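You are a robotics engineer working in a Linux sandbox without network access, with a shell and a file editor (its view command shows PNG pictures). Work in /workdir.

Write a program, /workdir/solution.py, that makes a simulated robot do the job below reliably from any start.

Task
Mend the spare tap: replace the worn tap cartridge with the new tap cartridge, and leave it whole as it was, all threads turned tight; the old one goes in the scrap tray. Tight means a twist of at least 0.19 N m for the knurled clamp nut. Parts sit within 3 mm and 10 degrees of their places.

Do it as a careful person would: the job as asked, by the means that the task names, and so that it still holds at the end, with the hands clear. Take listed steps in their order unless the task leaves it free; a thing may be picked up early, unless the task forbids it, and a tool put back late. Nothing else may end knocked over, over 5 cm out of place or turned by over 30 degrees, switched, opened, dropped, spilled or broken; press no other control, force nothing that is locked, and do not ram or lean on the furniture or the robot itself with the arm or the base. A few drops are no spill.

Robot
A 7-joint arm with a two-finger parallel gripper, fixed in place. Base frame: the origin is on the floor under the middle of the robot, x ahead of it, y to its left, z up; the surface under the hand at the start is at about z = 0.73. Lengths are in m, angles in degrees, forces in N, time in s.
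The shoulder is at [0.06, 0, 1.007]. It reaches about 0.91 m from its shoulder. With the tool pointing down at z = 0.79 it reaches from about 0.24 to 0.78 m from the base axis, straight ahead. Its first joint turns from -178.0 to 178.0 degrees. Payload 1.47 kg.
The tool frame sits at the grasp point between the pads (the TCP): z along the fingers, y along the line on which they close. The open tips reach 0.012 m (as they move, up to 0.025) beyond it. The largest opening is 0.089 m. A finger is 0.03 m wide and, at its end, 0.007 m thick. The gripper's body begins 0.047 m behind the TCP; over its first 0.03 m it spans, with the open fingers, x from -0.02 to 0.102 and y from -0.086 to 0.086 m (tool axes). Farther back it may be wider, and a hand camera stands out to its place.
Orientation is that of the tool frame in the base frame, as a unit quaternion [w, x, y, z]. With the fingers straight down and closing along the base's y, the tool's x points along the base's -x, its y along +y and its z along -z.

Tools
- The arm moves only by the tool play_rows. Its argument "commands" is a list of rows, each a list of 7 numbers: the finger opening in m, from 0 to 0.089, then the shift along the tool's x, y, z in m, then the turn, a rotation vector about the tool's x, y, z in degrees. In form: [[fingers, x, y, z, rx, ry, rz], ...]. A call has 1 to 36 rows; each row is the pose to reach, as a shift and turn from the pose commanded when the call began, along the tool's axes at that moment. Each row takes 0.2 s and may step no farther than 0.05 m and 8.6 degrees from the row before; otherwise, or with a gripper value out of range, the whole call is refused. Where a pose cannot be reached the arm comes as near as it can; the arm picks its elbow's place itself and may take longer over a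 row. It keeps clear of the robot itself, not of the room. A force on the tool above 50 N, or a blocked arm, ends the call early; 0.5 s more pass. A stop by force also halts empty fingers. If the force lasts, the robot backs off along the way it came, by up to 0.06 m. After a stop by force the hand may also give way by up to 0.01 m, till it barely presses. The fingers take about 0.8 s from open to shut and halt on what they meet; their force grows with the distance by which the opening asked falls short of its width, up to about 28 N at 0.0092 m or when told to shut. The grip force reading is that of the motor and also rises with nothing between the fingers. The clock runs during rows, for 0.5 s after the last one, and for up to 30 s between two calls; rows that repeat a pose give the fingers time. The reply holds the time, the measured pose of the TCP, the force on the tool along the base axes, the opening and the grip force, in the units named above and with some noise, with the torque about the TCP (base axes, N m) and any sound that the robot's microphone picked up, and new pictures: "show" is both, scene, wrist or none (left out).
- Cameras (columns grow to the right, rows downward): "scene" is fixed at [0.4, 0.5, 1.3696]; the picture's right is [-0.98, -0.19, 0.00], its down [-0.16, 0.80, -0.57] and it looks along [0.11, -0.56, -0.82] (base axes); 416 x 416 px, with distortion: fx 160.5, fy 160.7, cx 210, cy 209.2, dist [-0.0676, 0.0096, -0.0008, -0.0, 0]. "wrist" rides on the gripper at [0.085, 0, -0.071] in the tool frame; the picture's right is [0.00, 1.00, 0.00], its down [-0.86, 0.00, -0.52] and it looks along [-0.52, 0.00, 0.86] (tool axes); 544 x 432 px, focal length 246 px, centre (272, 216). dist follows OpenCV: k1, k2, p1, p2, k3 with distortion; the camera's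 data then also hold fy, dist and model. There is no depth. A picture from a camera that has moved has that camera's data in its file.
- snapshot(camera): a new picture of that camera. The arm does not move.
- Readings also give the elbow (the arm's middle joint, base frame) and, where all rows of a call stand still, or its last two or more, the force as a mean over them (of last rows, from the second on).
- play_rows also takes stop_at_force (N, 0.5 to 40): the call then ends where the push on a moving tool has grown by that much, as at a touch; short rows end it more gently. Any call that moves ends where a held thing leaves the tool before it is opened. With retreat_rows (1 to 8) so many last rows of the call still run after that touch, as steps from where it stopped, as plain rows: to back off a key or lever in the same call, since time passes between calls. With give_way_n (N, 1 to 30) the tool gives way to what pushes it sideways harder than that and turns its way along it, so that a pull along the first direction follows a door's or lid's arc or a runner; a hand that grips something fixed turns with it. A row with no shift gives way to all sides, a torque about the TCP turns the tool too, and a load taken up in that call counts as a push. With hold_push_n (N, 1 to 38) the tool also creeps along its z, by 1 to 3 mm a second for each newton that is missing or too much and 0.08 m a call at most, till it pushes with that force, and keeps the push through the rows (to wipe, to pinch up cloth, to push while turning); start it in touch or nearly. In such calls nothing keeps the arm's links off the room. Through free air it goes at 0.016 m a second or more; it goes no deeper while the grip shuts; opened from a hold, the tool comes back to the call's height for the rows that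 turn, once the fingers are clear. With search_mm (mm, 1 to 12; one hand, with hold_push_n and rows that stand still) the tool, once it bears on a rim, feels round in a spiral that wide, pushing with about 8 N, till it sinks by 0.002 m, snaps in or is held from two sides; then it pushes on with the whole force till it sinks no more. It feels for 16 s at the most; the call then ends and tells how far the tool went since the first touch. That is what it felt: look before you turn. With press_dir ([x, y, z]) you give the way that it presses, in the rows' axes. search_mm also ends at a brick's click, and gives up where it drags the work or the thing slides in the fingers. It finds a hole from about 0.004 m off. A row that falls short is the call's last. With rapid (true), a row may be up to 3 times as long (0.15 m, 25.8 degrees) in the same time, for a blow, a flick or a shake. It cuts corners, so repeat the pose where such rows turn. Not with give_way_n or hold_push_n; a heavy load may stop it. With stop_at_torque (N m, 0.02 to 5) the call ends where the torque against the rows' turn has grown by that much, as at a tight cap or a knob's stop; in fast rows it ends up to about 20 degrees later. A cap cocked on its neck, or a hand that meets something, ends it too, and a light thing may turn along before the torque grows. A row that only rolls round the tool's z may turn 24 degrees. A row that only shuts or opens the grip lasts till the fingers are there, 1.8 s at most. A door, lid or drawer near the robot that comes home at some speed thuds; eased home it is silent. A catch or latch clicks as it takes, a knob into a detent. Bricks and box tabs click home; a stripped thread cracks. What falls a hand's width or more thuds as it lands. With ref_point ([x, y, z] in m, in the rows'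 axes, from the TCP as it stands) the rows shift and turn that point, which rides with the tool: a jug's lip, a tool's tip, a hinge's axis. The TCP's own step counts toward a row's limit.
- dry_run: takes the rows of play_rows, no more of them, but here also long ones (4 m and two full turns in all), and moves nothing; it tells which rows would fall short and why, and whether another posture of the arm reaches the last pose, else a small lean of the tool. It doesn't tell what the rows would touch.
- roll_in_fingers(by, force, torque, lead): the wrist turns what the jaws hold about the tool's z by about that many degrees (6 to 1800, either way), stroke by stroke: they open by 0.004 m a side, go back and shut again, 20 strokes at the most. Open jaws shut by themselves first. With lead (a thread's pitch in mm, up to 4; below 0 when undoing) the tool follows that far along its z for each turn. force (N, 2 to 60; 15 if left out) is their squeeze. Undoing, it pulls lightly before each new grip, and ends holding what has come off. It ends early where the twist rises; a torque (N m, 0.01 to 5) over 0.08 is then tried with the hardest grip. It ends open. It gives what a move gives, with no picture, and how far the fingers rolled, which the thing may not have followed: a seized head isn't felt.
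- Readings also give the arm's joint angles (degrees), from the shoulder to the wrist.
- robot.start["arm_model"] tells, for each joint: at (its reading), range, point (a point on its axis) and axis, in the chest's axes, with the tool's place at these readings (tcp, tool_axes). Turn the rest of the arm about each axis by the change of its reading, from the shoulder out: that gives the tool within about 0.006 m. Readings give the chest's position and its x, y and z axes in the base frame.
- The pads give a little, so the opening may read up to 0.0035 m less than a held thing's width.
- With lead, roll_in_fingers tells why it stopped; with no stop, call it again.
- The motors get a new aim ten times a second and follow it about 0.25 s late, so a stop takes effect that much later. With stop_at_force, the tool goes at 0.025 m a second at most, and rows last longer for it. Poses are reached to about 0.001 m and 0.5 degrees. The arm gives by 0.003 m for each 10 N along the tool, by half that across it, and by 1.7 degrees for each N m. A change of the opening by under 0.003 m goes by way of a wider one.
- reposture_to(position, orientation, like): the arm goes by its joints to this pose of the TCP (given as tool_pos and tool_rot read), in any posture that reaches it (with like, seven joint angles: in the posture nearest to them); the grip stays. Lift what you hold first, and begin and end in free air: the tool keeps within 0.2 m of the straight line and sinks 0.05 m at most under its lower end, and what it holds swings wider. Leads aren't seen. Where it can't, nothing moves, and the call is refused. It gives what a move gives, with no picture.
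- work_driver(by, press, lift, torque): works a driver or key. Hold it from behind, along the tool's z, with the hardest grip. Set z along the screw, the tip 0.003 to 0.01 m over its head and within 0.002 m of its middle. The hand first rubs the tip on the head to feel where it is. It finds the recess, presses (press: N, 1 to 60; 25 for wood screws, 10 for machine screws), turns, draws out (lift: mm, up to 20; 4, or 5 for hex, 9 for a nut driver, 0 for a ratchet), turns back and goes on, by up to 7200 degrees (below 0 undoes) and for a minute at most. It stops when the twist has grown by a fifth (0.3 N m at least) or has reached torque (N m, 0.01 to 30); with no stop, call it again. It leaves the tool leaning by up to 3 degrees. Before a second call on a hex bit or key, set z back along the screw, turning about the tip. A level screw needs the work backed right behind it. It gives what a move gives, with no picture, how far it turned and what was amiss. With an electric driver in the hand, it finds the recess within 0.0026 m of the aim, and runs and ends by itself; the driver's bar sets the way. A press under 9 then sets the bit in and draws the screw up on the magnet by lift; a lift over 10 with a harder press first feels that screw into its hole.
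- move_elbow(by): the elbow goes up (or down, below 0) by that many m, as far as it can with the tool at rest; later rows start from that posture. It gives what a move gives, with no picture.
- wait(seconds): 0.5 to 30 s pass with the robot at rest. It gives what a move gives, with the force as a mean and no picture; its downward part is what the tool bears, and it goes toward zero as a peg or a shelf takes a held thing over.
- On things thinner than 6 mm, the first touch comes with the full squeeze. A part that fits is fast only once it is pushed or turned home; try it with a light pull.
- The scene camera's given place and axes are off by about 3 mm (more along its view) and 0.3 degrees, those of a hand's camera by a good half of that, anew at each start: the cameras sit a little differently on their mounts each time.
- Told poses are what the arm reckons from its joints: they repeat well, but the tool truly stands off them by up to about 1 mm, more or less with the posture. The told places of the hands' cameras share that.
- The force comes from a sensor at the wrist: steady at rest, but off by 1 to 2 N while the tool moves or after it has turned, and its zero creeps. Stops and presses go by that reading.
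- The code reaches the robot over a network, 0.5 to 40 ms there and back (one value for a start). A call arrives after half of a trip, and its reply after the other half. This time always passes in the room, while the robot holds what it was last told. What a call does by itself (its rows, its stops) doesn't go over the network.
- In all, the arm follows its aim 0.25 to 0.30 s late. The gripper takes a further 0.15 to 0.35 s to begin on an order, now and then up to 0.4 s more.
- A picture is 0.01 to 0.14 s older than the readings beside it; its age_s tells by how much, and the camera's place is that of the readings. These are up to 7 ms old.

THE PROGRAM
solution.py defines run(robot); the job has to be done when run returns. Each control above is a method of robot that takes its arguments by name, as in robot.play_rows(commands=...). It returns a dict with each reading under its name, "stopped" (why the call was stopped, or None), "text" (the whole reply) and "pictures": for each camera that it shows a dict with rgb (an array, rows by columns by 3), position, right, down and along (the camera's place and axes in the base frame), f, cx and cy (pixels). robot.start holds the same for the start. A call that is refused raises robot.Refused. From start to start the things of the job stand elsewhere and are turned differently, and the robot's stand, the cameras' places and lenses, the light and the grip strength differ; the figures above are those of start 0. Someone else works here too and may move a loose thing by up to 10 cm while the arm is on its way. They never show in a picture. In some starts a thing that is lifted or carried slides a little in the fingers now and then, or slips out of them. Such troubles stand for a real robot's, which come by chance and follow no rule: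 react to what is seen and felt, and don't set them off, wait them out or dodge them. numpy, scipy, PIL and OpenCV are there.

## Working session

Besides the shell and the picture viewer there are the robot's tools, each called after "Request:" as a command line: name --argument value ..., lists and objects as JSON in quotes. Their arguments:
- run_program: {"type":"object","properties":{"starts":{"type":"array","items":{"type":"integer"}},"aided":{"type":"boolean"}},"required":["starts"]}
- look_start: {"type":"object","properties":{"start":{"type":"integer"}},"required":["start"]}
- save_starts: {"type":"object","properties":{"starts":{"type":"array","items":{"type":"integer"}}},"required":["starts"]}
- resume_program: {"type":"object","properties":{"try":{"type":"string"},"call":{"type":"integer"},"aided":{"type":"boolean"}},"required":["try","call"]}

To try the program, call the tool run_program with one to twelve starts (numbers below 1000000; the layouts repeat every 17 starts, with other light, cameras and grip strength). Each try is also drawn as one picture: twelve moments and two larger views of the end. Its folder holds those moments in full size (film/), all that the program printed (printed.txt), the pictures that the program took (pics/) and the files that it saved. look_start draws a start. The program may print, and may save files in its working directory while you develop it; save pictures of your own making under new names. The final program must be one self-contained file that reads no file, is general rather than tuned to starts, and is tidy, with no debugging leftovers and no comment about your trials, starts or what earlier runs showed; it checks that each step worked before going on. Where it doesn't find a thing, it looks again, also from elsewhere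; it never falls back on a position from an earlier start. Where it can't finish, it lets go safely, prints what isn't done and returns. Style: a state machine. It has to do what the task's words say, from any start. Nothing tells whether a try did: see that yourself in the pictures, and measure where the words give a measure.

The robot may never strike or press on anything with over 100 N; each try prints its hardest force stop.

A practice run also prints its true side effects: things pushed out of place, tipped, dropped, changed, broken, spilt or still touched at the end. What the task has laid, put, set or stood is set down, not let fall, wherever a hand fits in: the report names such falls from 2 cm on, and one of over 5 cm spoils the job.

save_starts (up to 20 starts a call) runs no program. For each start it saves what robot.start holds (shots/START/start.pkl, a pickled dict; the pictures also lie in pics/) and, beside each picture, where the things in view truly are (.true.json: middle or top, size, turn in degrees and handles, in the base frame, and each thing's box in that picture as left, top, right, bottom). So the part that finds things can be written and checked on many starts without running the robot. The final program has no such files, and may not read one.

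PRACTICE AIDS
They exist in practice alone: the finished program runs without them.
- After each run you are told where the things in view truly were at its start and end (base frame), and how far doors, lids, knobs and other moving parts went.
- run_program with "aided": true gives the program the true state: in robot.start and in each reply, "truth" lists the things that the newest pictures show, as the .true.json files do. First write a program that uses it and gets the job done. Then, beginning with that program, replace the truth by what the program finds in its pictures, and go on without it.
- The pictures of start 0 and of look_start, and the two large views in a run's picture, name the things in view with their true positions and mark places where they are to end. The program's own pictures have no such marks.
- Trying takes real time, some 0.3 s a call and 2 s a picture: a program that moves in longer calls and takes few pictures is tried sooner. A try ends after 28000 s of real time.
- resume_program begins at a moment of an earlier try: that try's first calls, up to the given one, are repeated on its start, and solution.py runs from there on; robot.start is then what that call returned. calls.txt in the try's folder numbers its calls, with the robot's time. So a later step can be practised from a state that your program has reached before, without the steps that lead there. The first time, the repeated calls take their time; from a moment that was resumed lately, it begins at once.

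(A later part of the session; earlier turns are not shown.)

Request:
run_program --starts '[52,55,74,75,76,77,78,79,80,81]' --aided true

```text
start 52: the program ran to its end; ended at 1049 s after 525 calls; force stops 0; side effects: none; picture: runs/027_start52/film.png
truly, at the start (base frame, m): tap cartridge middle [0.493, 0.181, 0.764], turned -3.0 degrees; tap cover middle [0.485, 0.3, 0.836], turned -90.0 degrees; tap handle middle [0.456, 0.3, 0.873], turned -90.0 degrees; scrap top [0.556, 0.009, 0.734], turned -109.0 degrees
truly, at the end (base frame, m): tap cover middle [0.373, -0.086, 0.754], turned -26.0 degrees; worn tap cartridge middle [0.553, 0.011, 0.768], turned -91.0 degrees; scrap top [0.556, 0.009, 0.734], turned -109.0 degrees; pump barrel middle [0.426, -0.079, 0.793], turned -1.0 degrees; valve ball middle [0.424, -0.131, 0.761], turned 0.0 degrees; drying block middle [0.424, -0.146, 0.752], turned 89.0 degrees; pump spring middle [0.424, -0.171, 0.749], turned -1.0 degrees; pump piston middle [0.423, -0.215, 0.759], turned -1.0 degrees; pump head middle [0.52, -0.176, 0.741], turned 0.0 degrees; scrap tray middle [0.556, 0.009, 0.742], turned -109.0 degrees; dispenser jar middle [0.45, -0.32, 0.782], turned -90.0 degrees; jar gasket middle [0.425, -0.415, 0.734], turned 0.0 degrees; dispenser leaflet middle [0.679, -0.32, 0.863], turned -90.0 degrees
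The clamp nut is tight: it took 0.33 N m.
PICK_UP: the cover is no longer where it was seen
SEAT: it slipped out of the fingers
STAND_UP: the fingers met something on the way down
STAND_UP: the fingers met something on the way down
STAND_UP: the fingers met something on the way down
STAND_UP: the fingers met something on the way down
STAND_UP: the fingers met something on the way down
STAND_UP: there is no room to grip the cover
STAND_UP: there is no room to grip the cover
STAND_UP: there is no room to grip the cover
Not done: fit the cover; fit the handle

start 55: the program ran to its end; ended at 1168 s after 526 calls; force stops 0; side effects: tr cover on the floor; picture: runs/027_start55/film.png
truly, at the start (base frame, m): tap cartridge middle [0.454, -0.013, 0.764], turned 87.0 degrees; tap cover middle [0.435, 0.3, 0.836], turned -90.0 degrees; tap handle middle [0.406, 0.3, 0.873], turned -90.0 degrees; scrap top [0.586, 0.002, 0.734], turned -101.0 degrees; pump barrel middle [0.375, -0.085, 0.792], turned 0.0 degrees; valve ball middle [0.375, -0.136, 0.761], turned 0.0 degrees; drying block middle [0.375, -0.151, 0.752], turned 90.0 degrees; pump spring middle [0.375, -0.176, 0.749], turned 0.0 degrees; pump head middle [0.47, -0.176, 0.741], turned 0.0 degrees; pump piston middle [0.375, -0.22, 0.759], turned 0.0 degrees; scrap tray middle [0.586, 0.002, 0.742], turned -101.0 degrees
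truly, at the end (base frame, m): tap cartridge middle [0.434, 0.3, 0.842], turned -90.0 degrees; knurled clamp nut middle [0.435, 0.3, 0.834], turned 49.0 degrees; tap handle middle [0.415, 0.19, 0.743], turned -128.0 degrees; worn tap cartridge middle [0.585, 0.002, 0.768], turned -90.0 degrees; scrap top [0.586, 0.002, 0.734], turned -101.0 degrees; pump barrel middle [0.375, -0.085, 0.792], turned 0.0 degrees; valve ball middle [0.375, -0.136, 0.761], turned 0.0 degrees; pump piston middle [0.375, -0.22, 0.759], turned 0.0 degrees; pump spring middle [0.375, -0.176, 0.749], turned 0.0 degrees; drying block middle [0.375, -0.151, 0.752], turned 90.0 degrees; dispenser jar middle [0.4, -0.32, 0.782], turned -90.0 degrees; pump head middle [0.47, -0.176, 0.741], turned 0.0 degrees; jar gasket middle [0.375, -0.415, 0.734], turned 0.0 degrees; dispenser leaflet middle [0.629, -0.32, 0.863], turned -90.0 degrees; pump plate middle [0.375, -0.5, 0.74], turned 0.0 degrees; scrap tray middle [0.586, 0.002, 0.742], turned -101.0 degrees
The clamp nut is tight: it took 0.33 N m.
SEAT: it slipped out of the fingers
LOCATE: the cover is nowhere to be seen
LOCATE: the cover is nowhere to be seen
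LOCATE: the cover is nowhere to be seen
Not done: fit the cover; fit the handle

start 74: the program ran to its end; ended at 1029 s after 500 calls; force stops 0; side effects: none; picture: runs/027_start74/film.png
truly, at the start (base frame, m): tap cartridge middle [0.6, 0.276, 0.764], turned -71.0 degrees; tap cover middle [0.585, 0.4, 0.836], turned -90.0 degrees; tap handle middle [0.556, 0.4, 0.873], turned -90.0 degrees; scrap top [0.653, 0.115, 0.734], turned -119.0 degrees; pump barrel middle [0.525, 0.015, 0.792], turned 0.0 degrees; valve ball middle [0.525, -0.036, 0.761], turned 0.0 degrees; drying block middle [0.525, -0.051, 0.752], turned 90.0 degrees; pump spring middle [0.525, -0.076, 0.749], turned 0.0 degrees; pump piston middle [0.525, -0.12, 0.759], turned 0.0 degrees; scrap tray middle [0.653, 0.115, 0.742], turned -119.0 degrees; pump head middle [0.62, -0.076, 0.741], turned 0.0 degrees
truly, at the end (base frame, m): tap cover middle [0.585, 0.4, 0.836], turned 46.0 degrees; tap handle middle [0.556, 0.4, 0.873], turned -90.0 degrees; worn tap cartridge middle [0.651, 0.118, 0.768], turned -90.0 degrees; scrap top [0.653, 0.115, 0.734], turned -119.0 degrees; tap leaflet middle [0.789, 0.438, 0.863], turned -90.0 degrees
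PUT_ASIDE: it slipped out of the fingers
SEAT: it slipped out of the fingers
STAND_UP: it slipped out of the fingers
The clamp nut is tight: it took 0.43 N m.
The tap is mended and the worn cartridge is in the scrap tray.

start 75: the program ran to its end; ended at 1026 s after 502 calls; force stops 0; side effects: none; picture: runs/027_start75/film.png
truly, at the start (base frame, m): tap cartridge middle [0.464, 0.335, 0.764], turned -15.0 degrees; tap cover middle [0.535, 0.4, 0.836], turned -90.0 degrees; tap handle middle [0.506, 0.4, 0.873], turned -90.0 degrees; scrap top [0.507, 0.154, 0.734], turned 66.0 degrees
truly, at the end (base frame, m): tap cover middle [0.535, 0.4, 0.836], turned -90.0 degrees; tap handle middle [0.506, 0.4, 0.873], turned -90.0 degrees; worn tap cartridge middle [0.504, 0.152, 0.768], turned -91.0 degrees; scrap top [0.505, 0.151, 0.734], turned 65.0 degrees; tap leaflet middle [0.717, 0.428, 0.863], turned -90.0 degrees; scrap tray middle [0.505, 0.151, 0.742], turned 65.0 degrees
SEAT: it slipped out of the fingers
PICK_UP: the clamp nut is no longer where it was seen
The clamp nut is tight: it took 0.36 N m.
SEAT: it slipped out of the fingers
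The tap is mended and the worn cartridge is in the scrap tray.

start 76: the program ran to its end; ended at 747 s after 380 calls; force stops 0; side effects: none; picture: runs/027_start76/film.png
truly, at the start (base frame, m): tap cartridge middle [0.461, 0.119, 0.764], turned 140.0 degrees; tap cover middle [0.435, 0.3, 0.836], turned -90.0 degrees; tap handle middle [0.406, 0.3, 0.873], turned -90.0 degrees; scrap top [0.542, -0.004, 0.734], turned -64.0 degrees; pump barrel middle [0.375, -0.085, 0.792], turned 0.0 degrees; scrap tray middle [0.542, -0.004, 0.742], turned -64.0 degrees; drying block middle [0.375, -0.151, 0.752], turned 90.0 degrees; pump head middle [0.47, -0.176, 0.741], turned 0.0 degrees; tap leaflet middle [0.615, 0.34, 0.863], turned -95.0 degrees; pump spring middle [0.375, -0.176, 0.749], turned 0.0 degrees; pump piston middle [0.375, -0.22, 0.759], turned 0.0 degrees
truly, at the end (base frame, m): tap cover middle [0.435, 0.3, 0.836], turned -86.0 degrees; tap handle middle [0.406, 0.3, 0.873], turned -90.0 degrees; worn tap cartridge middle [0.54, -0.005, 0.768], turned -90.0 degrees; scrap top [0.542, -0.004, 0.734], turned -64.0 degrees; tap leaflet middle [0.615, 0.34, 0.863], turned -95.0 degrees
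PUT_ASIDE: it slipped out of the fingers
PICK_UP: the clamp nut is no longer where it was seen
The clamp nut is tight: it took 0.54 N m.
SEAT: it slipped out of the fingers
The tap is mended and the worn cartridge is in the scrap tray.

start 77: the program ran to its end; ended at 861 s after 437 calls; force stops 0; side effects: none; picture: runs/027_start77/film.png
truly, at the start (base frame, m): tap cartridge middle [0.382, 0.346, 0.764], turned -109.0 degrees; tap cover middle [0.435, 0.45, 0.836], turned -90.0 degrees; tap handle middle [0.406, 0.45, 0.873], turned -90.0 degrees; scrap top [0.648, 0.132, 0.734], turned -107.0 degrees
truly, at the end (base frame, m): tap cover middle [0.435, 0.45, 0.836], turned -89.0 degrees; tap handle middle [0.406, 0.45, 0.873], turned -89.0 degrees; worn tap cartridge middle [0.648, 0.129, 0.768], turned 50.0 degrees; tap leaflet middle [0.606, 0.429, 0.863], turned -82.0 degrees
SEAT: it slipped out of the fingers
The clamp nut is tight: it took 0.56 N m.
SEAT: it slipped out of the fingers
The tap is mended and the worn cartridge is in the scrap tray.

start 78: the program ran to its end; ended at 578 s after 257 calls; force stops 0; side effects: none; picture: runs/027_start78/film.png
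truly, at the start (base frame, m): tap cartridge middle [0.502, 0.171, 0.764], turned -168.0 degrees; tap cover middle [0.485, 0.3, 0.836], turned -90.0 degrees; tap handle middle [0.456, 0.3, 0.873], turned -90.0 degrees; scrap top [0.629, -0.012, 0.734], turned -107.0 degrees; pump barrel middle [0.425, -0.085, 0.792], turned 0.0 degrees; valve ball middle [0.425, -0.136, 0.761], turned 0.0 degrees; drying block middle [0.425, -0.151, 0.752], turned 90.0 degrees; pump spring middle [0.425, -0.176, 0.749], turned 0.0 degrees; pump head middle [0.52, -0.176, 0.741], turned 0.0 degrees; scrap tray middle [0.629, -0.012, 0.742], turned -107.0 degrees; pump piston middle [0.425, -0.22, 0.759], turned 0.0 degrees
truly, at the end (base frame, m): tap cartridge middle [0.502, 0.171, 0.764], turned -168.0 degrees; knurled clamp nut middle [0.466, 0.055, 0.743], turned -47.0 degrees; tap cover middle [0.412, 0.194, 0.748], turned 169.0 degrees; tap handle middle [0.456, 0.399, 0.743], turned -50.0 degrees; worn tap cartridge middle [0.483, 0.3, 0.842], turned -90.0 degrees; scrap top [0.629, -0.012, 0.734], turned -107.0 degrees; pump barrel middle [0.425, -0.085, 0.792], turned 0.0 degrees; scrap tray middle [0.629, -0.012, 0.742], turned -107.0 degrees; drying block middle [0.425, -0.151, 0.752], turned 90.0 degrees; pump head middle [0.52, -0.176, 0.741], turned 0.0 degrees; tap leaflet middle [0.649, 0.285, 0.863], turned -94.0 degrees; pump piston middle [0.425, -0.22, 0.759], turned 0.0 degrees; dispenser jar middle [0.45, -0.32, 0.782], turned -90.0 degrees
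PUT_ASIDE: it slipped out of the fingers
STAND_UP: the arm did not get there: out of reach
STAND_UP: the arm did not get there: out of reach
STAND_UP: the arm did not get there: out of reach
STAND_UP: the arm did not get there: out of reach
STAND_UP: the arm did not get there: out of reach
STAND_UP: the arm did not get there: out of reach
STAND_UP: the arm did not get there: out of reach
STAND_UP: the arm did not get there: out of reach
STAND_UP: the arm did not get there: out of reach
STAND_UP: the arm did not get there: out of reach
STAND_UP: the arm did not get there: out of reach
STAND_UP: the arm did not get there: out of reach
Not done: take off the clamp nut; scrap the worn cartridge; fit the new cartridge; fit the clamp nut; fit the cover; fit the handle

start 79: the program ran to its end; ended at 539 s after 284 calls; force stops 17, the hardest at 68 N; side effects: none; picture: runs/027_start79/film.png
truly, at the start (base frame, m): tap cartridge middle [0.568, 0.221, 0.764], turned 159.0 degrees; tap cover middle [0.585, 0.35, 0.836], turned -90.0 degrees; tap handle middle [0.556, 0.35, 0.873], turned -90.0 degrees; scrap top [0.698, 0.041, 0.734], turned -84.0 degrees
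truly, at the end (base frame, m): tap cartridge middle [0.504, 0.326, 0.744], turned 96.0 degrees; knurled clamp nut middle [0.565, 0.439, 0.743], turned -52.0 degrees; tap cover middle [0.496, 0.238, 0.748], turned 163.0 degrees; tap handle middle [0.564, 0.139, 0.743], turned -150.0 degrees; worn tap cartridge middle [0.696, 0.041, 0.768], turned 170.0 degrees; scrap top [0.698, 0.041, 0.734], turned -84.0 degrees; tap leaflet middle [0.743, 0.328, 0.863], turned -89.0 degrees; pump barrel middle [0.525, -0.035, 0.792], turned 0.0 degrees; scrap tray middle [0.698, 0.041, 0.742], turned -84.0 degrees
e is now the measured one
RECOVER: the arm did not get there: stopped in row 4: the force on the tool passed its limit at 58 N (the readings are from after the stop); the commanded pose is now the measured one
RECOVER: the arm did not get there: stopped in row 4: the force on the tool passed its limit at 56 N (the readings are from after the stop); the commanded pose is now the measured one
RECOVER: the arm did not get there: stopped in row 4: the force on the tool passed its limit at 59 N (the readings are from after the stop); the commanded pose is now the measured one
RECOVER: the arm did not get there: stopped in row 4: the force on the tool passed its limit at 56 N (the readings are from after the stop); the commanded pose is now the measured one
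RECOVER: the arm did not get there: stopped in row 4: the force on the tool passed its limit at 58 N (the readings are from after the stop); the commanded pose is now the measured one
RECOVER: the arm did not get there: stopped in row 4: the force on the tool passed its limit at 56 N (the readings are from after the stop); the commanded pose is now the measured one
RECOVER: the arm did not get there: stopped in row 4: the force on the tool passed its limit at 56 N (the readings are from after the stop); the commanded pose is now the measured one
RECOVER: the arm did not get there: stopped in row 4: the force on the tool passed its limit at 59 N (the readings are from after the stop); the commanded pose is now the measured one
RECOVER: the arm did not get there: stopped in row 3: the force on the tool passed its limit at 60 N (the readings are from after the stop); the commanded pose is now the measured one
RECOVER: the arm did not get there: stopped in row 3: the force on the tool passed its limit at 58 N (the readings are from after the stop); the commanded pose is now the measured one
RECOVER: the arm did not get there: stopped in row 3: the force on the tool passed its limit at 59 N (the readings are from after the stop); the commanded pose is now the measured one
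RECOVER: the arm did not get there: stopped in row 3: the force on the tool passed its limit at 68 N (the readings are from after the stop); the commanded pose is now the measured one
RECOVER: the arm did not get there: stopped in row 4: the force on the tool passed its limit at 54 N (the readings are from after the stop); the commanded pose is now the measured one
Not done: fit the new cartridge; fit the clamp nut; fit the cover; fit the handle

start 80: the program ran to its end; ended at 912 s after 432 calls; force stops 0; side effects: none; picture: runs/027_start80/film.png
truly, at the start (base frame, m): tap cartridge middle [0.436, 0.273, 0.764], turned -156.0 degrees; tap cover middle [0.535, 0.35, 0.836], turned -90.0 degrees; tap handle middle [0.506, 0.35, 0.873], turned -90.0 degrees; scrap top [0.64, 0.035, 0.734], turned -91.0 degrees
truly, at the end (base frame, m): tap cover middle [0.535, 0.35, 0.836], turned -59.0 degrees; tap handle middle [0.506, 0.35, 0.873], turned -90.0 degrees; worn tap cartridge middle [0.637, 0.035, 0.768], turned -90.0 degrees; scrap top [0.64, 0.035, 0.734], turned -91.0 degrees; tap leaflet middle [0.725, 0.409, 0.863], turned -93.0 degrees
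PUT_ASIDE: it slipped out of the fingers
PUT_ASIDE: it slipped out of the fingers
PICK_UP: the clamp nut is no longer where it was seen
The clamp nut is tight: it took 0.33 N m.
The tap is mended and the worn cartridge is in the scrap tray.

start 81: the program ran to its end; ended at 711 s after 328 calls; force stops 0; side effects: tr nut on the floor; picture: runs/027_start81/film.png
truly, at the start (base frame, m): tap cartridge middle [0.534, 0.113, 0.764], turned 150.0 degrees; tap cover middle [0.585, 0.35, 0.836], turned -90.0 degrees; tap handle middle [0.556, 0.35, 0.873], turned -90.0 degrees; scrap top [0.648, 0.079, 0.734], turned -93.0 degrees; pump barrel middle [0.525, -0.035, 0.792], turned 0.0 degrees; valve ball middle [0.525, -0.086, 0.761], turned 0.0 degrees; drying block middle [0.525, -0.101, 0.752], turned 90.0 degrees; pump spring middle [0.525, -0.126, 0.749], turned 0.0 degrees; pump piston middle [0.525, -0.17, 0.759], turned 0.0 degrees; pump head middle [0.62, -0.126, 0.741], turned 0.0 degrees; dispenser jar middle [0.55, -0.27, 0.782], turned -90.0 degrees; scrap tray middle [0.648, 0.079, 0.742], turned -93.0 degrees
truly, at the end (base frame, m): tap cartridge middle [0.521, 0.075, 0.764], turned 162.0 degrees; knurled clamp nut middle [0.853, 0.129, 0.021], turned 65.0 degrees; tap cover middle [0.565, 0.439, 0.748], turned -30.0 degrees; tap handle middle [0.579, 0.163, 0.743], turned -25.0 degrees; worn tap cartridge middle [0.583, 0.35, 0.842], turned -89.0 degrees; scrap top [0.65, 0.078, 0.734], turned -94.0 degrees; pump barrel middle [0.525, -0.035, 0.792], turned 0.0 degrees; drying block middle [0.525, -0.101, 0.752], turned 90.0 degrees; pump spring middle [0.525, -0.126, 0.749], turned 0.0 degrees; pump head middle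 [0.62, -0.126, 0.741], turned 0.0 degrees; pump piston middle [0.525, -0.17, 0.759], turned 0.0 degrees; scrap tray middle [0.65, 0.078, 0.742], turned -94.0 degrees; dispenser jar middle [0.55, -0.27, 0.782], turned -90.0 degrees; dispenser leaflet middle [0.779, -0.27, 0.863], turned -90.0 degrees; jar gasket middle [0.525, -0.365, 0.734], turned 0.0 degrees
PUT_ASIDE: it slipped out of the fingers
LOCATE: the clamp nut is nowhere to be seen
LOCATE: the clamp nut is nowhere to be seen
LOCATE: the clamp nut is nowhere to be seen
Not done: take off the clamp nut; scrap the worn cartridge; fit the new cartridge; fit the clamp nut; fit the cover; fit the handle
```

```bash
cd /workdir; wc -l src/*.py; cat src/60_arm.py
```

```text
  105 src/10_basics.py
  151 src/20_shapes.py
   91 src/30_view.py
  245 src/40_fit.py
  181 src/50_map.py
  190 src/60_arm.py
  402 src/70_skills.py
  404 src/80_job.py
 1769 total


# ---------------------------------------------------------------- the arm

class Linkage:
    """The arm's joints, used to tell which poses it can take with its elbow up."""

    def __init__(self, start):
        model = start["arm_model"]
        chest = Pose(np.array(start["chest position"], float), np.array(start["chest axes"], float).T)
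        self.at, self.range = np.array(model["at"], float), np.array(model["range"], float)
        self.points, self.axes = chest.apply(np.array(model["point"])), np.array(model["axis"]) @ chest.R.T
        self.tool = chest @ Pose(np.array(model["tcp"]), np.array(model["tool_axes"]).T)
        self.shoulder, elbow, wrist = self.points[[0, 3, 5]]
        self.span = np.linalg.norm(elbow - self.shoulder) + np.linalg.norm(wrist - elbow) - 0.004
        self.wrist = self.tool.inverse().apply(wrist)

    def azimuth(self, point):
        return bearing(point - self.shoulder)

    def within_reach(self, pose):
        """The pose, drawn towards the base if the arm would be stretched there."""
        outward, fingers = heading(self.azimuth(pose.p)), pose.R[:, 2]
        across = np.cross(fingers, np.cross(outward, fingers))
        wrist = pose.p + self.wrist[2] * fingers - np.hypot(*self.wrist[:2]) * across / np.linalg.norm(across)
        most = np.sqrt(max(self.span ** 2 - (wrist[2] - self.shoulder[2]) ** 2, 0.1))
        return pose.shifted(-outward * max(0.0, flat_distance(wrist, self.shoulder) - most))

    def forward(self, joints):
        link, points, axes = Pose(np.zeros(3)), [], []
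        for point, axis, change in zip(self.points, self.axes, joints - self.at):
            points.append(link.apply(point))
            axes.append(link.R @ axis)
            R = turn(*axis * change)
            link = link @ Pose(point - R @ point, R)
        return link @ self.tool, np.array(points), np.array(axes)

    def solve(self, pose):
        """Joint angles for a pose, with the third joint at zero; None if it is out of easy reach."""
        azimuth = self.azimuth(pose.p)
        joints = np.array([azimuth, 10, 0, 70, 0, 60, wrap(azimuth - tool_angles(pose.R)[0] - 180)], float)
        for _ in range(18):
            tool, points, axes = self.forward(joints)
            error = np.r_[pose.p - tool.p, 0.3 * cv2.Rodrigues(pose.R @ tool.R.T)[0][:, 0]]
            if np.linalg.norm(error) < 0.002:
                joints[6] = wrap(joints[6])
                within = np.all((joints > self.range[:, 0] + 12) & (joints < self.range[:, 1] - 12))
                return joints if within and 36 < joints[3] < 162 and abs(joints[4]) < 75 and joints[5] > 8 else None
            J = np.hstack([np.cross(axes, tool.p - points), 0.3 * axes]).T * [1, 1, 0, 1, 1, 1, 1]
            change = np.degrees(J.T @ np.linalg.solve(J @ J.T + 5e-4 * np.eye(6), error))
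            joints += change * min(1.0, 20 / abs(change).max())
        return None

    def forearm(self, pose):
        points = self.forward(self.solve(pose))[1]
        return np.linspace(points[5], points[3], 8)

    def strain(self, pose):
        """0 for an easy pose, about 1 with a joint near its end, infinite out of reach."""
        joints = self.solve(pose)
        if joints is None:
            return np.inf
        return float(ramp(abs(joints[3:]), np.array([55, 30, 25, 125]), np.array([30, 75, 8, 165])).sum())


class Arm:
    """Moves in the base frame. aim is the commanded pose and pose the measured one."""

    def __init__(self, robot):
        self.robot, self.linkage = robot, Linkage(robot.start)
        self.mount = Pose(np.zeros(3))  # correction of the hand camera's told place
        self.held_width = None
        self.read(robot.start)
        self.aim, self.opening = self.pose, min(self.width, WIDE)

    def read(self, reply):
        w, x, y, z = reply["tool_rot"]
        self.pose = Pose(np.array(reply["tool_pos"], float), Rotation.from_quat([x, y, z, w]).as_matrix())
        self.width, self.joints = float(reply["grip_width"]), np.array(reply["joint angles"], float)
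        self.force = np.array(reply.get("mean force") or reply["contact_force"], float)
        self.twist = float(reply["wrist_torque"][2])
        self.stopped, self.heard = reply["stopped"] or "", str(reply.get("heard", ""))

    def arrived(self, reply, aim):
        """Takes in a move's reply. Where the arm has stopped or given way, it now aims at where it is."""
        self.read(reply)
        off = self.pose.inverse() @ aim
        give = 0.0003 * np.linalg.norm(self.force)
        astray = np.linalg.norm(off.p) > 0.005 + give or np.linalg.norm(turn_vector(off.R)) > 4
        self.aim = self.pose if self.stopped or astray else aim
        if self.held_width and ("left the tool" in self.stopped or self.width < 0.4 * self.held_width):
            raise Slipped("it slipped out of the fingers")

    def play(self, rows, **options):
        """Plays rows of shift and turn; returns whether a stop that was asked for ended them."""
        reply = self.robot.play_rows(commands=[[self.opening, *map(float, row)] for row in rows], **options)
        self.arrived(reply, self.aim @ Pose(np.array(rows[-1][:3], float), turn(*rows[-1][3:])))
        short = "out of reach" in reply["text"]
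        if short or "hold_push_n" in options:
            self.aim = self.pose
        if short or (self.stopped and not options):
            raise Trouble("the arm did not get there: " + (self.stopped or "out of reach"))
        return bool(self.stopped)

    def follow(self, poses, step=0.03, turn_step=7.5, **options):
        """Goes through poses by steps no longer than these."""
        path = [self.aim]
        for pose in poses:
            last = path[-1]
            shift, spin = pose.p - last.p, turn_vector(pose.R @ last.R.T)
            count = int(max(np.linalg.norm(shift) / step, np.linalg.norm(spin) / turn_step)) + 1
            path += [Pose(last.p + shift * k, turn(*spin * k) @ last.R) for k in np.arange(1, count + 1) / count]
        path = path[1:]
        while path:
            rows = []
            while path and len(rows) < 36 and (not rows or np.linalg.norm(rows[-1][3:]) < 165):
                change = self.aim.inverse() @ path.pop(0)
                rows.append(np.r_[change.p, turn_vector(change.R)])
            if self.play(rows, **options):
                return True
        return False

    def shift(self, by, step=0.015, **options):
        return self.follow([self.aim.shifted(by)], step, **options)

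    def feel(self, by, force=3.0, step=0.002):
        """Shifts slowly; returns whether it touched something."""
        return self.shift(by, step, stop_at_force=force)

    def centre_on(self, point):
        """Takes out what the joints' friction leaves of a sideways error."""
        for _ in range(4):
            error = at_height(point - self.pose.p, 0)
            if np.linalg.norm(error) < 0.4 * MM:
                break
            self.shift(0.5 * error, 0.003)

    def roll(self, by, rate, rise=0.0, **options):
        """Turns about the fingers' axis, clockwise from above, by rate degrees a row."""
        count = int(np.ceil(abs(by) / rate))
        return self.play([[0, 0, -rise * k, 0, 0, by * k] for k in np.arange(1, count + 1) / count], **options)

    def grip(self, opening):
        self.opening = float(min(opening, WIDE))
        if opening > 0:
            self.held_width = None
        self.play([np.zeros(6)])

    def rest(self, seconds=0.5):
        self.arrived(self.robot.wait(seconds=seconds), self.aim)

    def reposture(self, pose, like=None):
        """Goes by the joints to a pose in free air, in the posture nearest to these angles or else elbow up."""
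        x, y, z, w = Rotation.from_matrix(pose.R).as_quat().tolist()
        like = self.linkage.solve(pose) if like is None else like
        if like is None:
            raise Trouble("the place is out of reach")
        reply = self.robot.reposture_to(position=pose.p.tolist(), orientation=[w, x, y, z], like=like.tolist())
        self.arrived(reply, pose)
        if self.stopped:
            raise Trouble("the arm did not get there: " + self.stopped)

    def raise_elbow(self):
        """Brings the elbow, which swings aside as the wrist rolls, up again by steps so short that the tool stays."""
        now, upright = self.joints, self.linkage.solve(self.aim)
        if upright is not None and abs(now[2]) > 35 and abs(upright[6] - now[6]) < 90:
            stray = np.linalg.norm(self.linkage.forward((now + upright) / 2)[0].p - self.aim.p)
            for k in np.linspace(0, 1, int(np.sqrt(stray / 0.003)) + 2)[1:]:
                self.reposture(self.aim, now + k * (upright - now))

    def way_to(self, goal):
        """Poses from the aim to a goal, turning the way that keeps the wrist off its stops."""
        joints, shoulder = self.linkage.solve(goal), self.linkage.shoulder
        if joints is None:
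            raise Trouble("the place is out of reach")
        first = tool_angles(self.aim.R)
        change = wrap(tool_angles(goal.R) - first)
        natural = self.linkage.azimuth(goal.p) - self.linkage.azimuth(self.aim.p) + self.joints[6] - joints[6]
        change[0] += 360 * round((natural - change[0]) / 360)
        way = []
        for k in np.linspace(0, 1, int(max(flat_distance(goal.p, self.aim.p) / 0.02, abs(change).max() / 14)) + 2):
            p = self.aim.p + k * (goal.p - self.aim.p)
            nearest = min(0.3, flat_distance(self.aim.p, shoulder), flat_distance(goal.p, shoulder))
            p += heading(self.linkage.azimuth(p)) * max(0.0, nearest - flat_distance(p, shoulder))
            way.append(Pose(p, tool_turn(*first + k * change)))
        return way

    def look(self):
        picture = self.robot.snapshot(camera="wrist")["pictures"]["wrist"]
        return View(picture, self.pose, self.width, self.mount)
```

```bash
cd /workdir; cat src/70_skills.py
```

```text
# ---------------------------------------------------------------- skills

SURE, LIKELY, FAINT = 0.42, 0.25, 0.15  # agreement of a pose with the pictures
SPARE = 0.022  # how much wider than a part the fingers open
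LEANS = (-32.0, 58.0)  # how far the hand can lean with its finger tips at the bench
STROKE = 220.0  # how far the wrist rolls for each grip on the nut
CRAMPED = 12.0  # awkwardness of a pose in which the hand may graze something


def cheapest(options, extra, limit=CRAMPED):
    """Of (cost, option) pairs, the option that costs least with its extra cost; None if none is under the limit."""
    best = None
    for cost, option in sorted(options, key=lambda pair: pair[0]):
        if cost > limit - 0.05:
            break
        cost += extra(option, limit - cost)
        if cost < limit:
            best, limit = option, cost
    return best


def quarters_left(part, in_hand, lean):
    """The lean at which to set a pinched part down next, and the quarter turns then left till it stands."""
    axis = DOWN @ in_hand.R[:, 2]
    upright, middle = -np.degrees(np.arctan2(axis[0], axis[2])), np.mean(LEANS)
    if part is HANDLE:  # its lever has to pass over the top
        sense = np.sign((tool_turn(0, upright - 90) @ in_hand.R)[2, 0])
        upright = lean + sense * (135 + wrap(sense * (upright - lean) - 135))
    else:
        upright = middle + wrap(upright - middle)
    if abs(upright - middle) < 46 + part.settles:
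        return upright - np.clip(upright, -part.settles, part.settles) * (abs(upright) > 20), 0
    left = round((upright - middle) / 94)  # rather a little more lean than one more turn
    return upright - 90 * left, left


class Hand:
    """What the hand can do at the bench: travel, look, grip and set down."""

    def __init__(self, arm, bench):
        self.arm, self.bench = arm, bench
        self.held = self.in_hand = self.pinched = self.doubted = None
        self.balked = []  # poses in which a grip has failed

    # Moving about

    def clearance(self, tool, obstacles, opening=None):
        hand = hand_shape(round(self.arm.width if opening is None else opening, 3))
        gaps = [self.bench.gap(hand, tool, obstacles)]
        if self.held:
            gaps.append(self.bench.gap(self.held, tool @ self.in_hand, obstacles))
        return min(gaps)

    def crowding(self, tool, obstacles, opening, rises=(0, 0.025, 0.05)):
        """0 for a pose with room to spare, above it too; CRAMPED where the hand would touch."""
        gap = min(self.clearance(tool.shifted(UP * rise), obstacles, opening) for rise in rises)
        return np.interp(gap, [-0.01, 0, 0.002, 0.006, 0.014, 0.022], [5 * CRAMPED, CRAMPED, 6, 1.6, 0.4, 0])

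    def drawbacks(self, tools, obstacles, opening):
        """The costs of some poses, the quickest to work out first."""
        linkage = self.arm.linkage
        for tool in tools:
            too_far = flat_distance(linkage.within_reach(tool).p, tool.p) > 0.03
            if too_far or self.bench.past_wall(tool.apply(hand_shape(round(opening, 3)).points)):
                yield np.inf
            for other in self.balked:
                alike = ramp(flat_distance(tool.p, other.p), 0.03, 0.01) * ramp(np.sum(tool.R * other.R), 2.7, 2.95)
                yield CRAMPED * alike
        rough = []
        for tool in tools:
            rough.append(self.crowding(tool, obstacles[::11], opening, [0]))
            yield rough[-1]
        for tool, counted in zip(tools, rough):
            yield self.crowding(tool, obstacles, opening) - counted
            strain = linkage.strain(tool)
            yield strain
            yield max(0.0, linkage.strain(tool.shifted(UP * 0.06)) - strain)
            if tool.tilt < 170:
                forearm = linkage.forearm(tool)
                if min(cKDTree(forearm).query(obstacles)[0].min(), forearm[:, 2].min() - self.bench.z) < 0.075:
                    yield np.inf

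    def awkwardness(self, tools, obstacles, opening, limit):
        """The whole cost of some poses; infinite once it passes the limit."""
        total = 0.0
        for cost in self.drawbacks(tools, obstacles, opening):
            total += cost
            if total > limit:
                return np.inf
        return total

    def lowest_clear(self, tool, obstacles, margin=0.018):
        """The pose, drawn off the wall and raised till the hand and what it holds are clear of everything."""
        points = tool.apply(hand_shape(round(self.arm.width, 3)).points)
        if self.held:
            points = np.r_[points, (tool @ self.in_hand).apply(self.held.points)]
        tool = tool.shifted(UP * max(0.0, self.bench.z + margin - points[:, 2].min())
                            + self.bench.tap.R[:, 0] * self.bench.past_wall(points))
        while self.clearance(tool, obstacles) < margin:
            tool = self.arm.linkage.within_reach(tool.shifted(UP * 0.01))
        return tool

    def travel(self, goal):
        """Goes to a pose, over whatever stands in the way."""
        self.arm.raise_elbow()
        way, obstacles = self.arm.way_to(goal), self.bench.obstacles()
        floor = min(way[0].p[2], goal.p[2])
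        way[1:-1] = [Pose(at_height(pose.p, floor), pose.R) for pose in way[1:-1]]
        way = [self.lowest_clear(pose, obstacles) for pose in way]
        apart = abs(np.subtract.outer(np.arange(len(way)), np.arange(len(way))))
        heights = (np.array([pose.p[2] for pose in way]) - 0.03 * np.maximum(apart - 1, 0)).max(axis=1)
        path = [self.arm.linkage.within_reach(Pose(at_height(pose.p, z), pose.R)) for pose, z in zip(way, heights)]
        self.arm.follow(path + [goal], 0.014 if self.held else 0.03)

    def over(self, point, roll, height):
        """The fingers pointing down over a point, with the wrist's last joint near roll."""
        return Pose(point + UP * height, tool_turn(self.arm.linkage.azimuth(point) - 180 - roll))

    def back_off(self):
        """Rises clear of what is near."""
        self.arm.follow([self.lowest_clear(self.arm.pose.shifted(UP * 0.01), self.bench.obstacles())], 0.012)

    # Looking

    def look_around(self, point, height, rolls=(-120, 0, 120)):
        """Pictures of a place from all round."""
        views, linkage = [], self.arm.linkage
        for roll in sorted(rolls, reverse=bool(self.arm.joints[6] > 0)):
            tool = linkage.within_reach(self.over(point, roll, height + 0.06)).shifted(UP * -0.06)
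            tool = self.lowest_clear(tool, self.bench.obstacles(), 0.025)
            if linkage.solve(tool) is not None:
                self.travel(tool)
                views.append(self.arm.look())
        return views

    def candidates(self, shape, views, middle, radius, fallen=True):
        """(agreement, pose) of the fits of a thing that stands or lies on the bench, the best first."""
        floor = self.bench.z
        grid = level_grid(middle, radius, [floor + 0.016])
        fits = [best_fit(shape, views, [resting(shape, R, place, floor) for R in attitudes(shape, fallen)], SLIDING)
                for place in likely_places(shape, views, grid[self.bench.uncovered[self.bench.cell(grid)]], 4)]
        fits = [(score, pose) for score, pose in fits
                if score > SURE or (score > FAINT and not self.bench.cluttered(shape, pose))]
        return sorted(fits, key=lambda fit: -fit[0])

    def search(self, *arguments):
        return next(iter(self.candidates(*arguments)), (0.0, None))

    def find_again(self, shape, views):
        """(agreement, pose) of a standing thing: where it was or, if it has been moved, near there."""
        pose = self.bench.things[shape]
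        fit = best_fit(shape, views, [pose], SLIDING)
        return fit if fit[0] > SURE else max(fit, self.search(shape, views, pose.p, 0.14, False), key=lambda f: f[0])

    def track(self, views):
        """Notes things near the hand that the pictures show to have been moved; returns whether there were any."""
        changed = False
        for shape, pose in list(self.bench.things.items()):
            if shape is not TAP and self.bench.stands(pose) and flat_distance(pose.p, self.arm.pose.p) < 0.25:
                score, found = self.find_again(shape, views)
                if score > SURE and flat_distance(found.p, pose.p) > 0.006:
                    self.bench.note(shape, found)
                    changed = True
        return changed

    def inspect(self, shape, place):
        """The pose of a thing near a place, from a close look all round; None if it is not there."""
        views = self.look_around(at_height(place, self.bench.z), 0.115)
        self.track(views)
        score, pose = self.search(shape, views, place, 0.12)
        if shape.rests and (score < SURE or self.bench.gap(shape, pose, self.bench.obstacles(shape)) < 0.004):
            heights = self.bench.z + np.array([0.016, 0.028, 0.04])
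            places = likely_places(shape, views, level_grid(place, 0.05, heights), 2)
            guesses = [resting(shape, R, middle) for middle in places for R in attitudes(shape, True, True)]
            rival, leaning = best_fit(shape, views, guesses, LOOSE, self.bench.z)
            if rival > 1.12 * score:
                score, pose = rival, leaning
        if score < LIKELY:
            return None
        return right_way_round(shape, pose, views) if shape.holes else pose

    def look_for(self, shape, middle):
        """Looks for a thing on the bench around a place; returns whether it was found."""
        self.bench.things.pop(shape, None)
        if not self.held:
            self.arm.grip(WIDE)
        views = self.look_around(at_height(middle, self.bench.z), 0.24)
        self.track(views)
        for _, guess in self.candidates(shape, views, middle, 0.3)[:2]:
            pose = self.inspect(shape, guess.apply(shape.middle))
            if pose:
                self.bench.note(shape, pose)
                return True
        return False

    def look_along_bench(self, shape):
        middles = self.bench.tap.apply(np.array([[0.02, side, 0] for side in (0.15, -0.12, 0.38)]))
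        if not any(self.look_for(shape, middle) for middle in middles):
            raise Lost(f"the {shape.name} is nowhere to be seen")

    def still_there(self, shape, pose, view):
        """A thing's pose as one close view shows it; None if it is not where it should be."""
        score, seen = best_fit(shape, [view], [pose], sliding(shape, pose))
        there = score > FAINT and flat_distance(seen.apply(shape.middle), pose.apply(shape.middle)) < 0.006
        return seen if there else None

    def last_look(self, shape, pose, view):
        """As still_there; glare can hide a thing from one side, so a place found twice from all round is trusted."""
        seen = self.still_there(shape, pose, view)
        if seen is None and self.doubted is not None and flat_distance(self.doubted, pose.p) < 0.004:
            seen = pose
        self.doubted = None if seen else pose.p
        if seen is None:
            raise Trouble(f"the {shape.name} is no longer where it was seen")
        return seen

    # Gripping

    def close_on(self, shape, pose, width):
        """Shuts the fingers on a part; they centre it between them."""
        self.arm.grip(0.0)
        if abs(self.arm.width - width) > 0.0045:
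            self.balked.append(self.arm.pose)
            self.arm.grip(width + SPARE)
            raise Trouble(f"the fingers missed the {shape.name}")
        self.arm.held_width = self.arm.width
        self.held, self.in_hand, self.pinched = shape, self.arm.pose.inverse() @ pose, None
        self.bench.things.pop(shape, None)

    def let_go(self, spare=SPARE):
        """Opens the fingers; returns where the part stands."""
        pose = self.bench.things[self.held] = self.arm.pose @ self.in_hand
        self.bench.headings[self.held] = pose.yaw
        self.held = None
        self.arm.grip(self.arm.width + spare)
        return pose

    def reach_down(self, tool, leeway=0.004):
        """Lowers the open fingers round a part; they may stop short by the leeway."""
        self.arm.centre_on(tool.p)
        if self.arm.feel(UP * (tool.p[2] - self.arm.pose.p[2]), 4, 0.004):
            if self.arm.pose.p[2] > tool.p[2] + leeway:
                self.balked.append(tool)
                raise Trouble("the fingers met something on the way down")
            self.arm.shift(UP * MM)

    def top_grip(self, part, pose, fitting):
        """The easiest grip from above on a standing part, in the part's frame; None if there is no room."""
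        if part.round:
            yaws = tool_angles(self.arm.aim.R)[0] - pose.yaw + np.arange(0, 360, 15)
        else:
            yaws = (0, 180, -15, 15, 165, 195) if part is HANDLE else (0, 90, 180, 270)
        obstacles, seat = self.bench.obstacles(part), self.bench.seat(part)

        def extra(grip, limit):
            later = self.arm.linkage.strain(seat @ grip) if fitting and part is not NUT else 0.0
            return later + self.awkwardness([pose @ grip], obstacles, part.grip[1] + SPARE, limit)

        return cheapest([(0.0, Pose(UP * part.grip[0], tool_turn(yaw))) for yaw in yaws], extra)

    def pads_at(self, point, R, width):
        """The pose with the ends of the pads on either side of a point, but off the bench."""
        tool = Pose(point - R[:, 2] * (tip_reach(width) - 0.005), R)
        lowest = tool.apply(np.concatenate(gripper_blocks(width)[:2]))[:, 2].min()
        return tool.shifted(UP * max(0.0, self.bench.z + 0.0015 - lowest))

    def pinch_options(self, part, pose):
        """(cost, (tool, pinch, opening)) of the grips on a part as it lies; those that can stand it up are cheap."""
        for pinch in part.pinches:
            point, lines, width = pinch
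            for line in np.r_[lines, np.negative(lines)] @ pose.R.T:
                cant = np.degrees(np.arcsin(np.clip(line[2], -1, 1)))
                for lean in (*LEANS, -16, 0, 14, 28, 43) * int(abs(cant) < (16 if lines is ACROSS else 40)):
                    R = turn(z=bearing(line) - 90) @ turn(x=cant) @ tool_turn(0, lean)
                    tool = self.pads_at(pose.apply(np.array(point)), R, width)
                    cost = abs(lean) / 200 + abs(cant) / 15
                    if part is not WORN and pose.tilt > 30:
                        later, left = (0, 0) if lines is ALONG else quarters_left(part, tool.inverse() @ pose, lean)
                        cost += abs(later) / 100 + abs(left) if pinch[0] == part.pinches[0][0] else 4.5
                    for spare in (SPARE, 0.01):
                        yield cost + (lines is ALONG) + 0.5 * (spare < SPARE), (tool, pinch, min(width + spare, WIDE))

    def pinch(self, part, pose):
        """Grips a part with the ends of the pads, however it lies."""
        obstacles, own = self.bench.obstacles(part), pose.apply(part.skin)

        def extra(option, limit):
            tool, _, opening = option
            if min(self.clearance(tool.shifted(UP * rise), own, opening) for rise in (0, 0.015)) < 0.001:
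                return np.inf
            return self.awkwardness([tool], obstacles, opening, limit)

        choice = cheapest(self.pinch_options(part, pose), extra, 4 * CRAMPED)
        if choice is None:
            raise Trouble(f"there is no room to grip the {part.name}")
        tool, pinch, opening = choice
        self.arm.grip(opening)
        self.travel(tool.shifted(UP * 0.05))
        view = self.arm.look()
        if showing(part, pose, [view]):
            self.last_look(part, pose, view)
        self.reach_down(tool, 0.007)
        self.close_on(part, pose, pinch[2])
        self.pinched = pinch

    def placing(self, spot, R):
        """The pose, turned by R, in which the held part rests on a spot."""
        points = (Pose(np.zeros(3), R) @ self.in_hand).apply(self.held.points)
        return Pose(spot - at_height((points.min(axis=0) + points.max(axis=0)) / 2, points[:, 2].min()), R)

    def best_place(self, spots, slants):
        """(spot, yaw) where the held part can be set down, in easy reach, with the hand at each (lean, cant)."""
        obstacles, now = self.bench.obstacles(), tool_angles(self.arm.aim.R)[0]
        options = [(cost + ramp(flat_distance(spot, self.arm.linkage.shoulder), 0.55, 0.7) + abs(change) / 2000,
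                    (spot, now + change)) for cost, spot in spots for change in range(-160, 181, 20)]

        def extra(option, limit):
            tools = [self.placing(option[0], tool_turn(option[1], *slant)) for slant in slants]
            return self.awkwardness(tools, obstacles, min(self.arm.width + SPARE, WIDE), limit)

        choice = cheapest(options, extra)
        if choice is None:
            raise Trouble(f"there is no room to put the {self.held.name} down")
        return choice

    def find_place(self, spots, *slants):
        """Hovers over the best of some spots, and chooses again if things there turn out to have been moved."""
        for _ in range(3):
            spot, yaw = self.best_place(spots(), slants)
            self.travel(self.placing(spot, tool_turn(yaw, *slants[0])).shifted(UP * 0.04))
            if not self.track([self.arm.look()]):
                return spot, yaw
        raise Trouble("the things on the bench do not stay where they are seen")

    def free_place(self, *slants):
        """(spot, yaw) of a bare place near the hand, from which the held part can be picked up again."""
        near = self.arm.pose.p
        return self.find_place(lambda: self.bench.free_spots(near), *slants, (0, 0))

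    def set_down(self, spot, R):
        """Carries the held part to a spot and lowers it till it rests."""
        tool = self.placing(spot, R)
        self.travel(tool.shifted(UP * 0.025))
        if not self.arm.feel(UP * (self.bench.z - self.arm.pose.p[2])) or self.arm.pose.p[2] > tool.p[2] + 0.016:
            self.bench.clutter = np.r_[self.bench.clutter, [spot]]
            raise Trouble(f"the {self.held.name} did not come to rest where it should")

    def put_right(self):
        """Puts the held part on a free spot: on its foot if the grip allows, or else as it is held."""
        part, (_, lean, cant) = self.held, tool_angles(self.arm.pose.R)
        if self.pinched is HANDLE.pinches[1]:
            return self.tip_over()
        held_across = abs(self.in_hand.R[1, 2]) < 0.3
        if held_across and (self.pinched is part.pinches[0] or quarters_left(part, self.in_hand, lean)[1] == 0):
            return self.upend()
        spot, yaw = self.free_place((lean, cant))
        self.set_down(spot, tool_turn(yaw, lean, cant))
        return self.let_go(0.012)

    def upend(self):
        """Stands the pinched part on its foot, a quarter turn at a time, never quite letting it free."""
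        part, (middle, _, width) = self.held, self.held.pinches[0]
        while True:
            lean, left = quarters_left(part, self.in_hand, tool_angles(self.arm.pose.R)[1])
            leans = [lean, LEANS[left < 0]] if left else [lean]
            spot, yaw = self.free_place(*[(angle, 0) for angle in leans])
            self.set_down(spot, tool_turn(yaw, lean))
            if not left:
                return self.let_go()
            pose = self.let_go(0.008)
            pivot = pose.apply(np.array(middle))
            swing = [self.pads_at(pivot, tool_turn(yaw, angle), width) for angle in np.linspace(*leans, 19)]
            if self.arm.follow([tool.shifted(UP * 0.002) for tool in swing], stop_at_force=12):
                raise Trouble("the hand met something while it leaned over")
            self.close_on(part, pose, width)
            self.pinched = part.pinches[0]

    def tip_over(self):
        """Sets a handle that was pinched on its side down well past its balance, so that it settles upright."""
        cant = max((-58, 58), key=lambda angle: (tool_turn(0, 0, angle) @ self.in_hand.R)[2, 2])
        lean = min(range(-30, 60, 5), key=lambda angle: abs((tool_turn(0, angle, cant) @ self.in_hand.R)[2, 0]))
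        spot, yaw = self.free_place((lean, cant))
        self.set_down(spot, tool_turn(yaw, lean, cant))
        pose = self.let_go(0.016)
        self.arm.shift(-0.04 * self.arm.aim.R[:, 2], 0.003)
        return pose

    def top_on_tap(self, part, leeway=0.012):
        """Feels how far over its seated height a part's top is; None if it is not on the tap."""
        opening = 0.022 if part.holes else 0.0
        top = self.bench.seat(part).p + UP * (part.height + tip_reach(opening))
        if self.arm.pose.p[2] < top[2] + leeway:
            self.arm.shift(UP * (top[2] + leeway - self.arm.aim.p[2]))
        self.arm.grip(opening)
        if not self.arm.feel(top + UP * leeway - self.arm.aim.p, 2.5, 0.004):
            if not self.arm.feel(UP * -(leeway + 0.02), 2.5, 0.001):
                return None
        excess = self.arm.pose.p[2] - top[2]
        self.arm.shift(UP * 0.012)
        return excess
```

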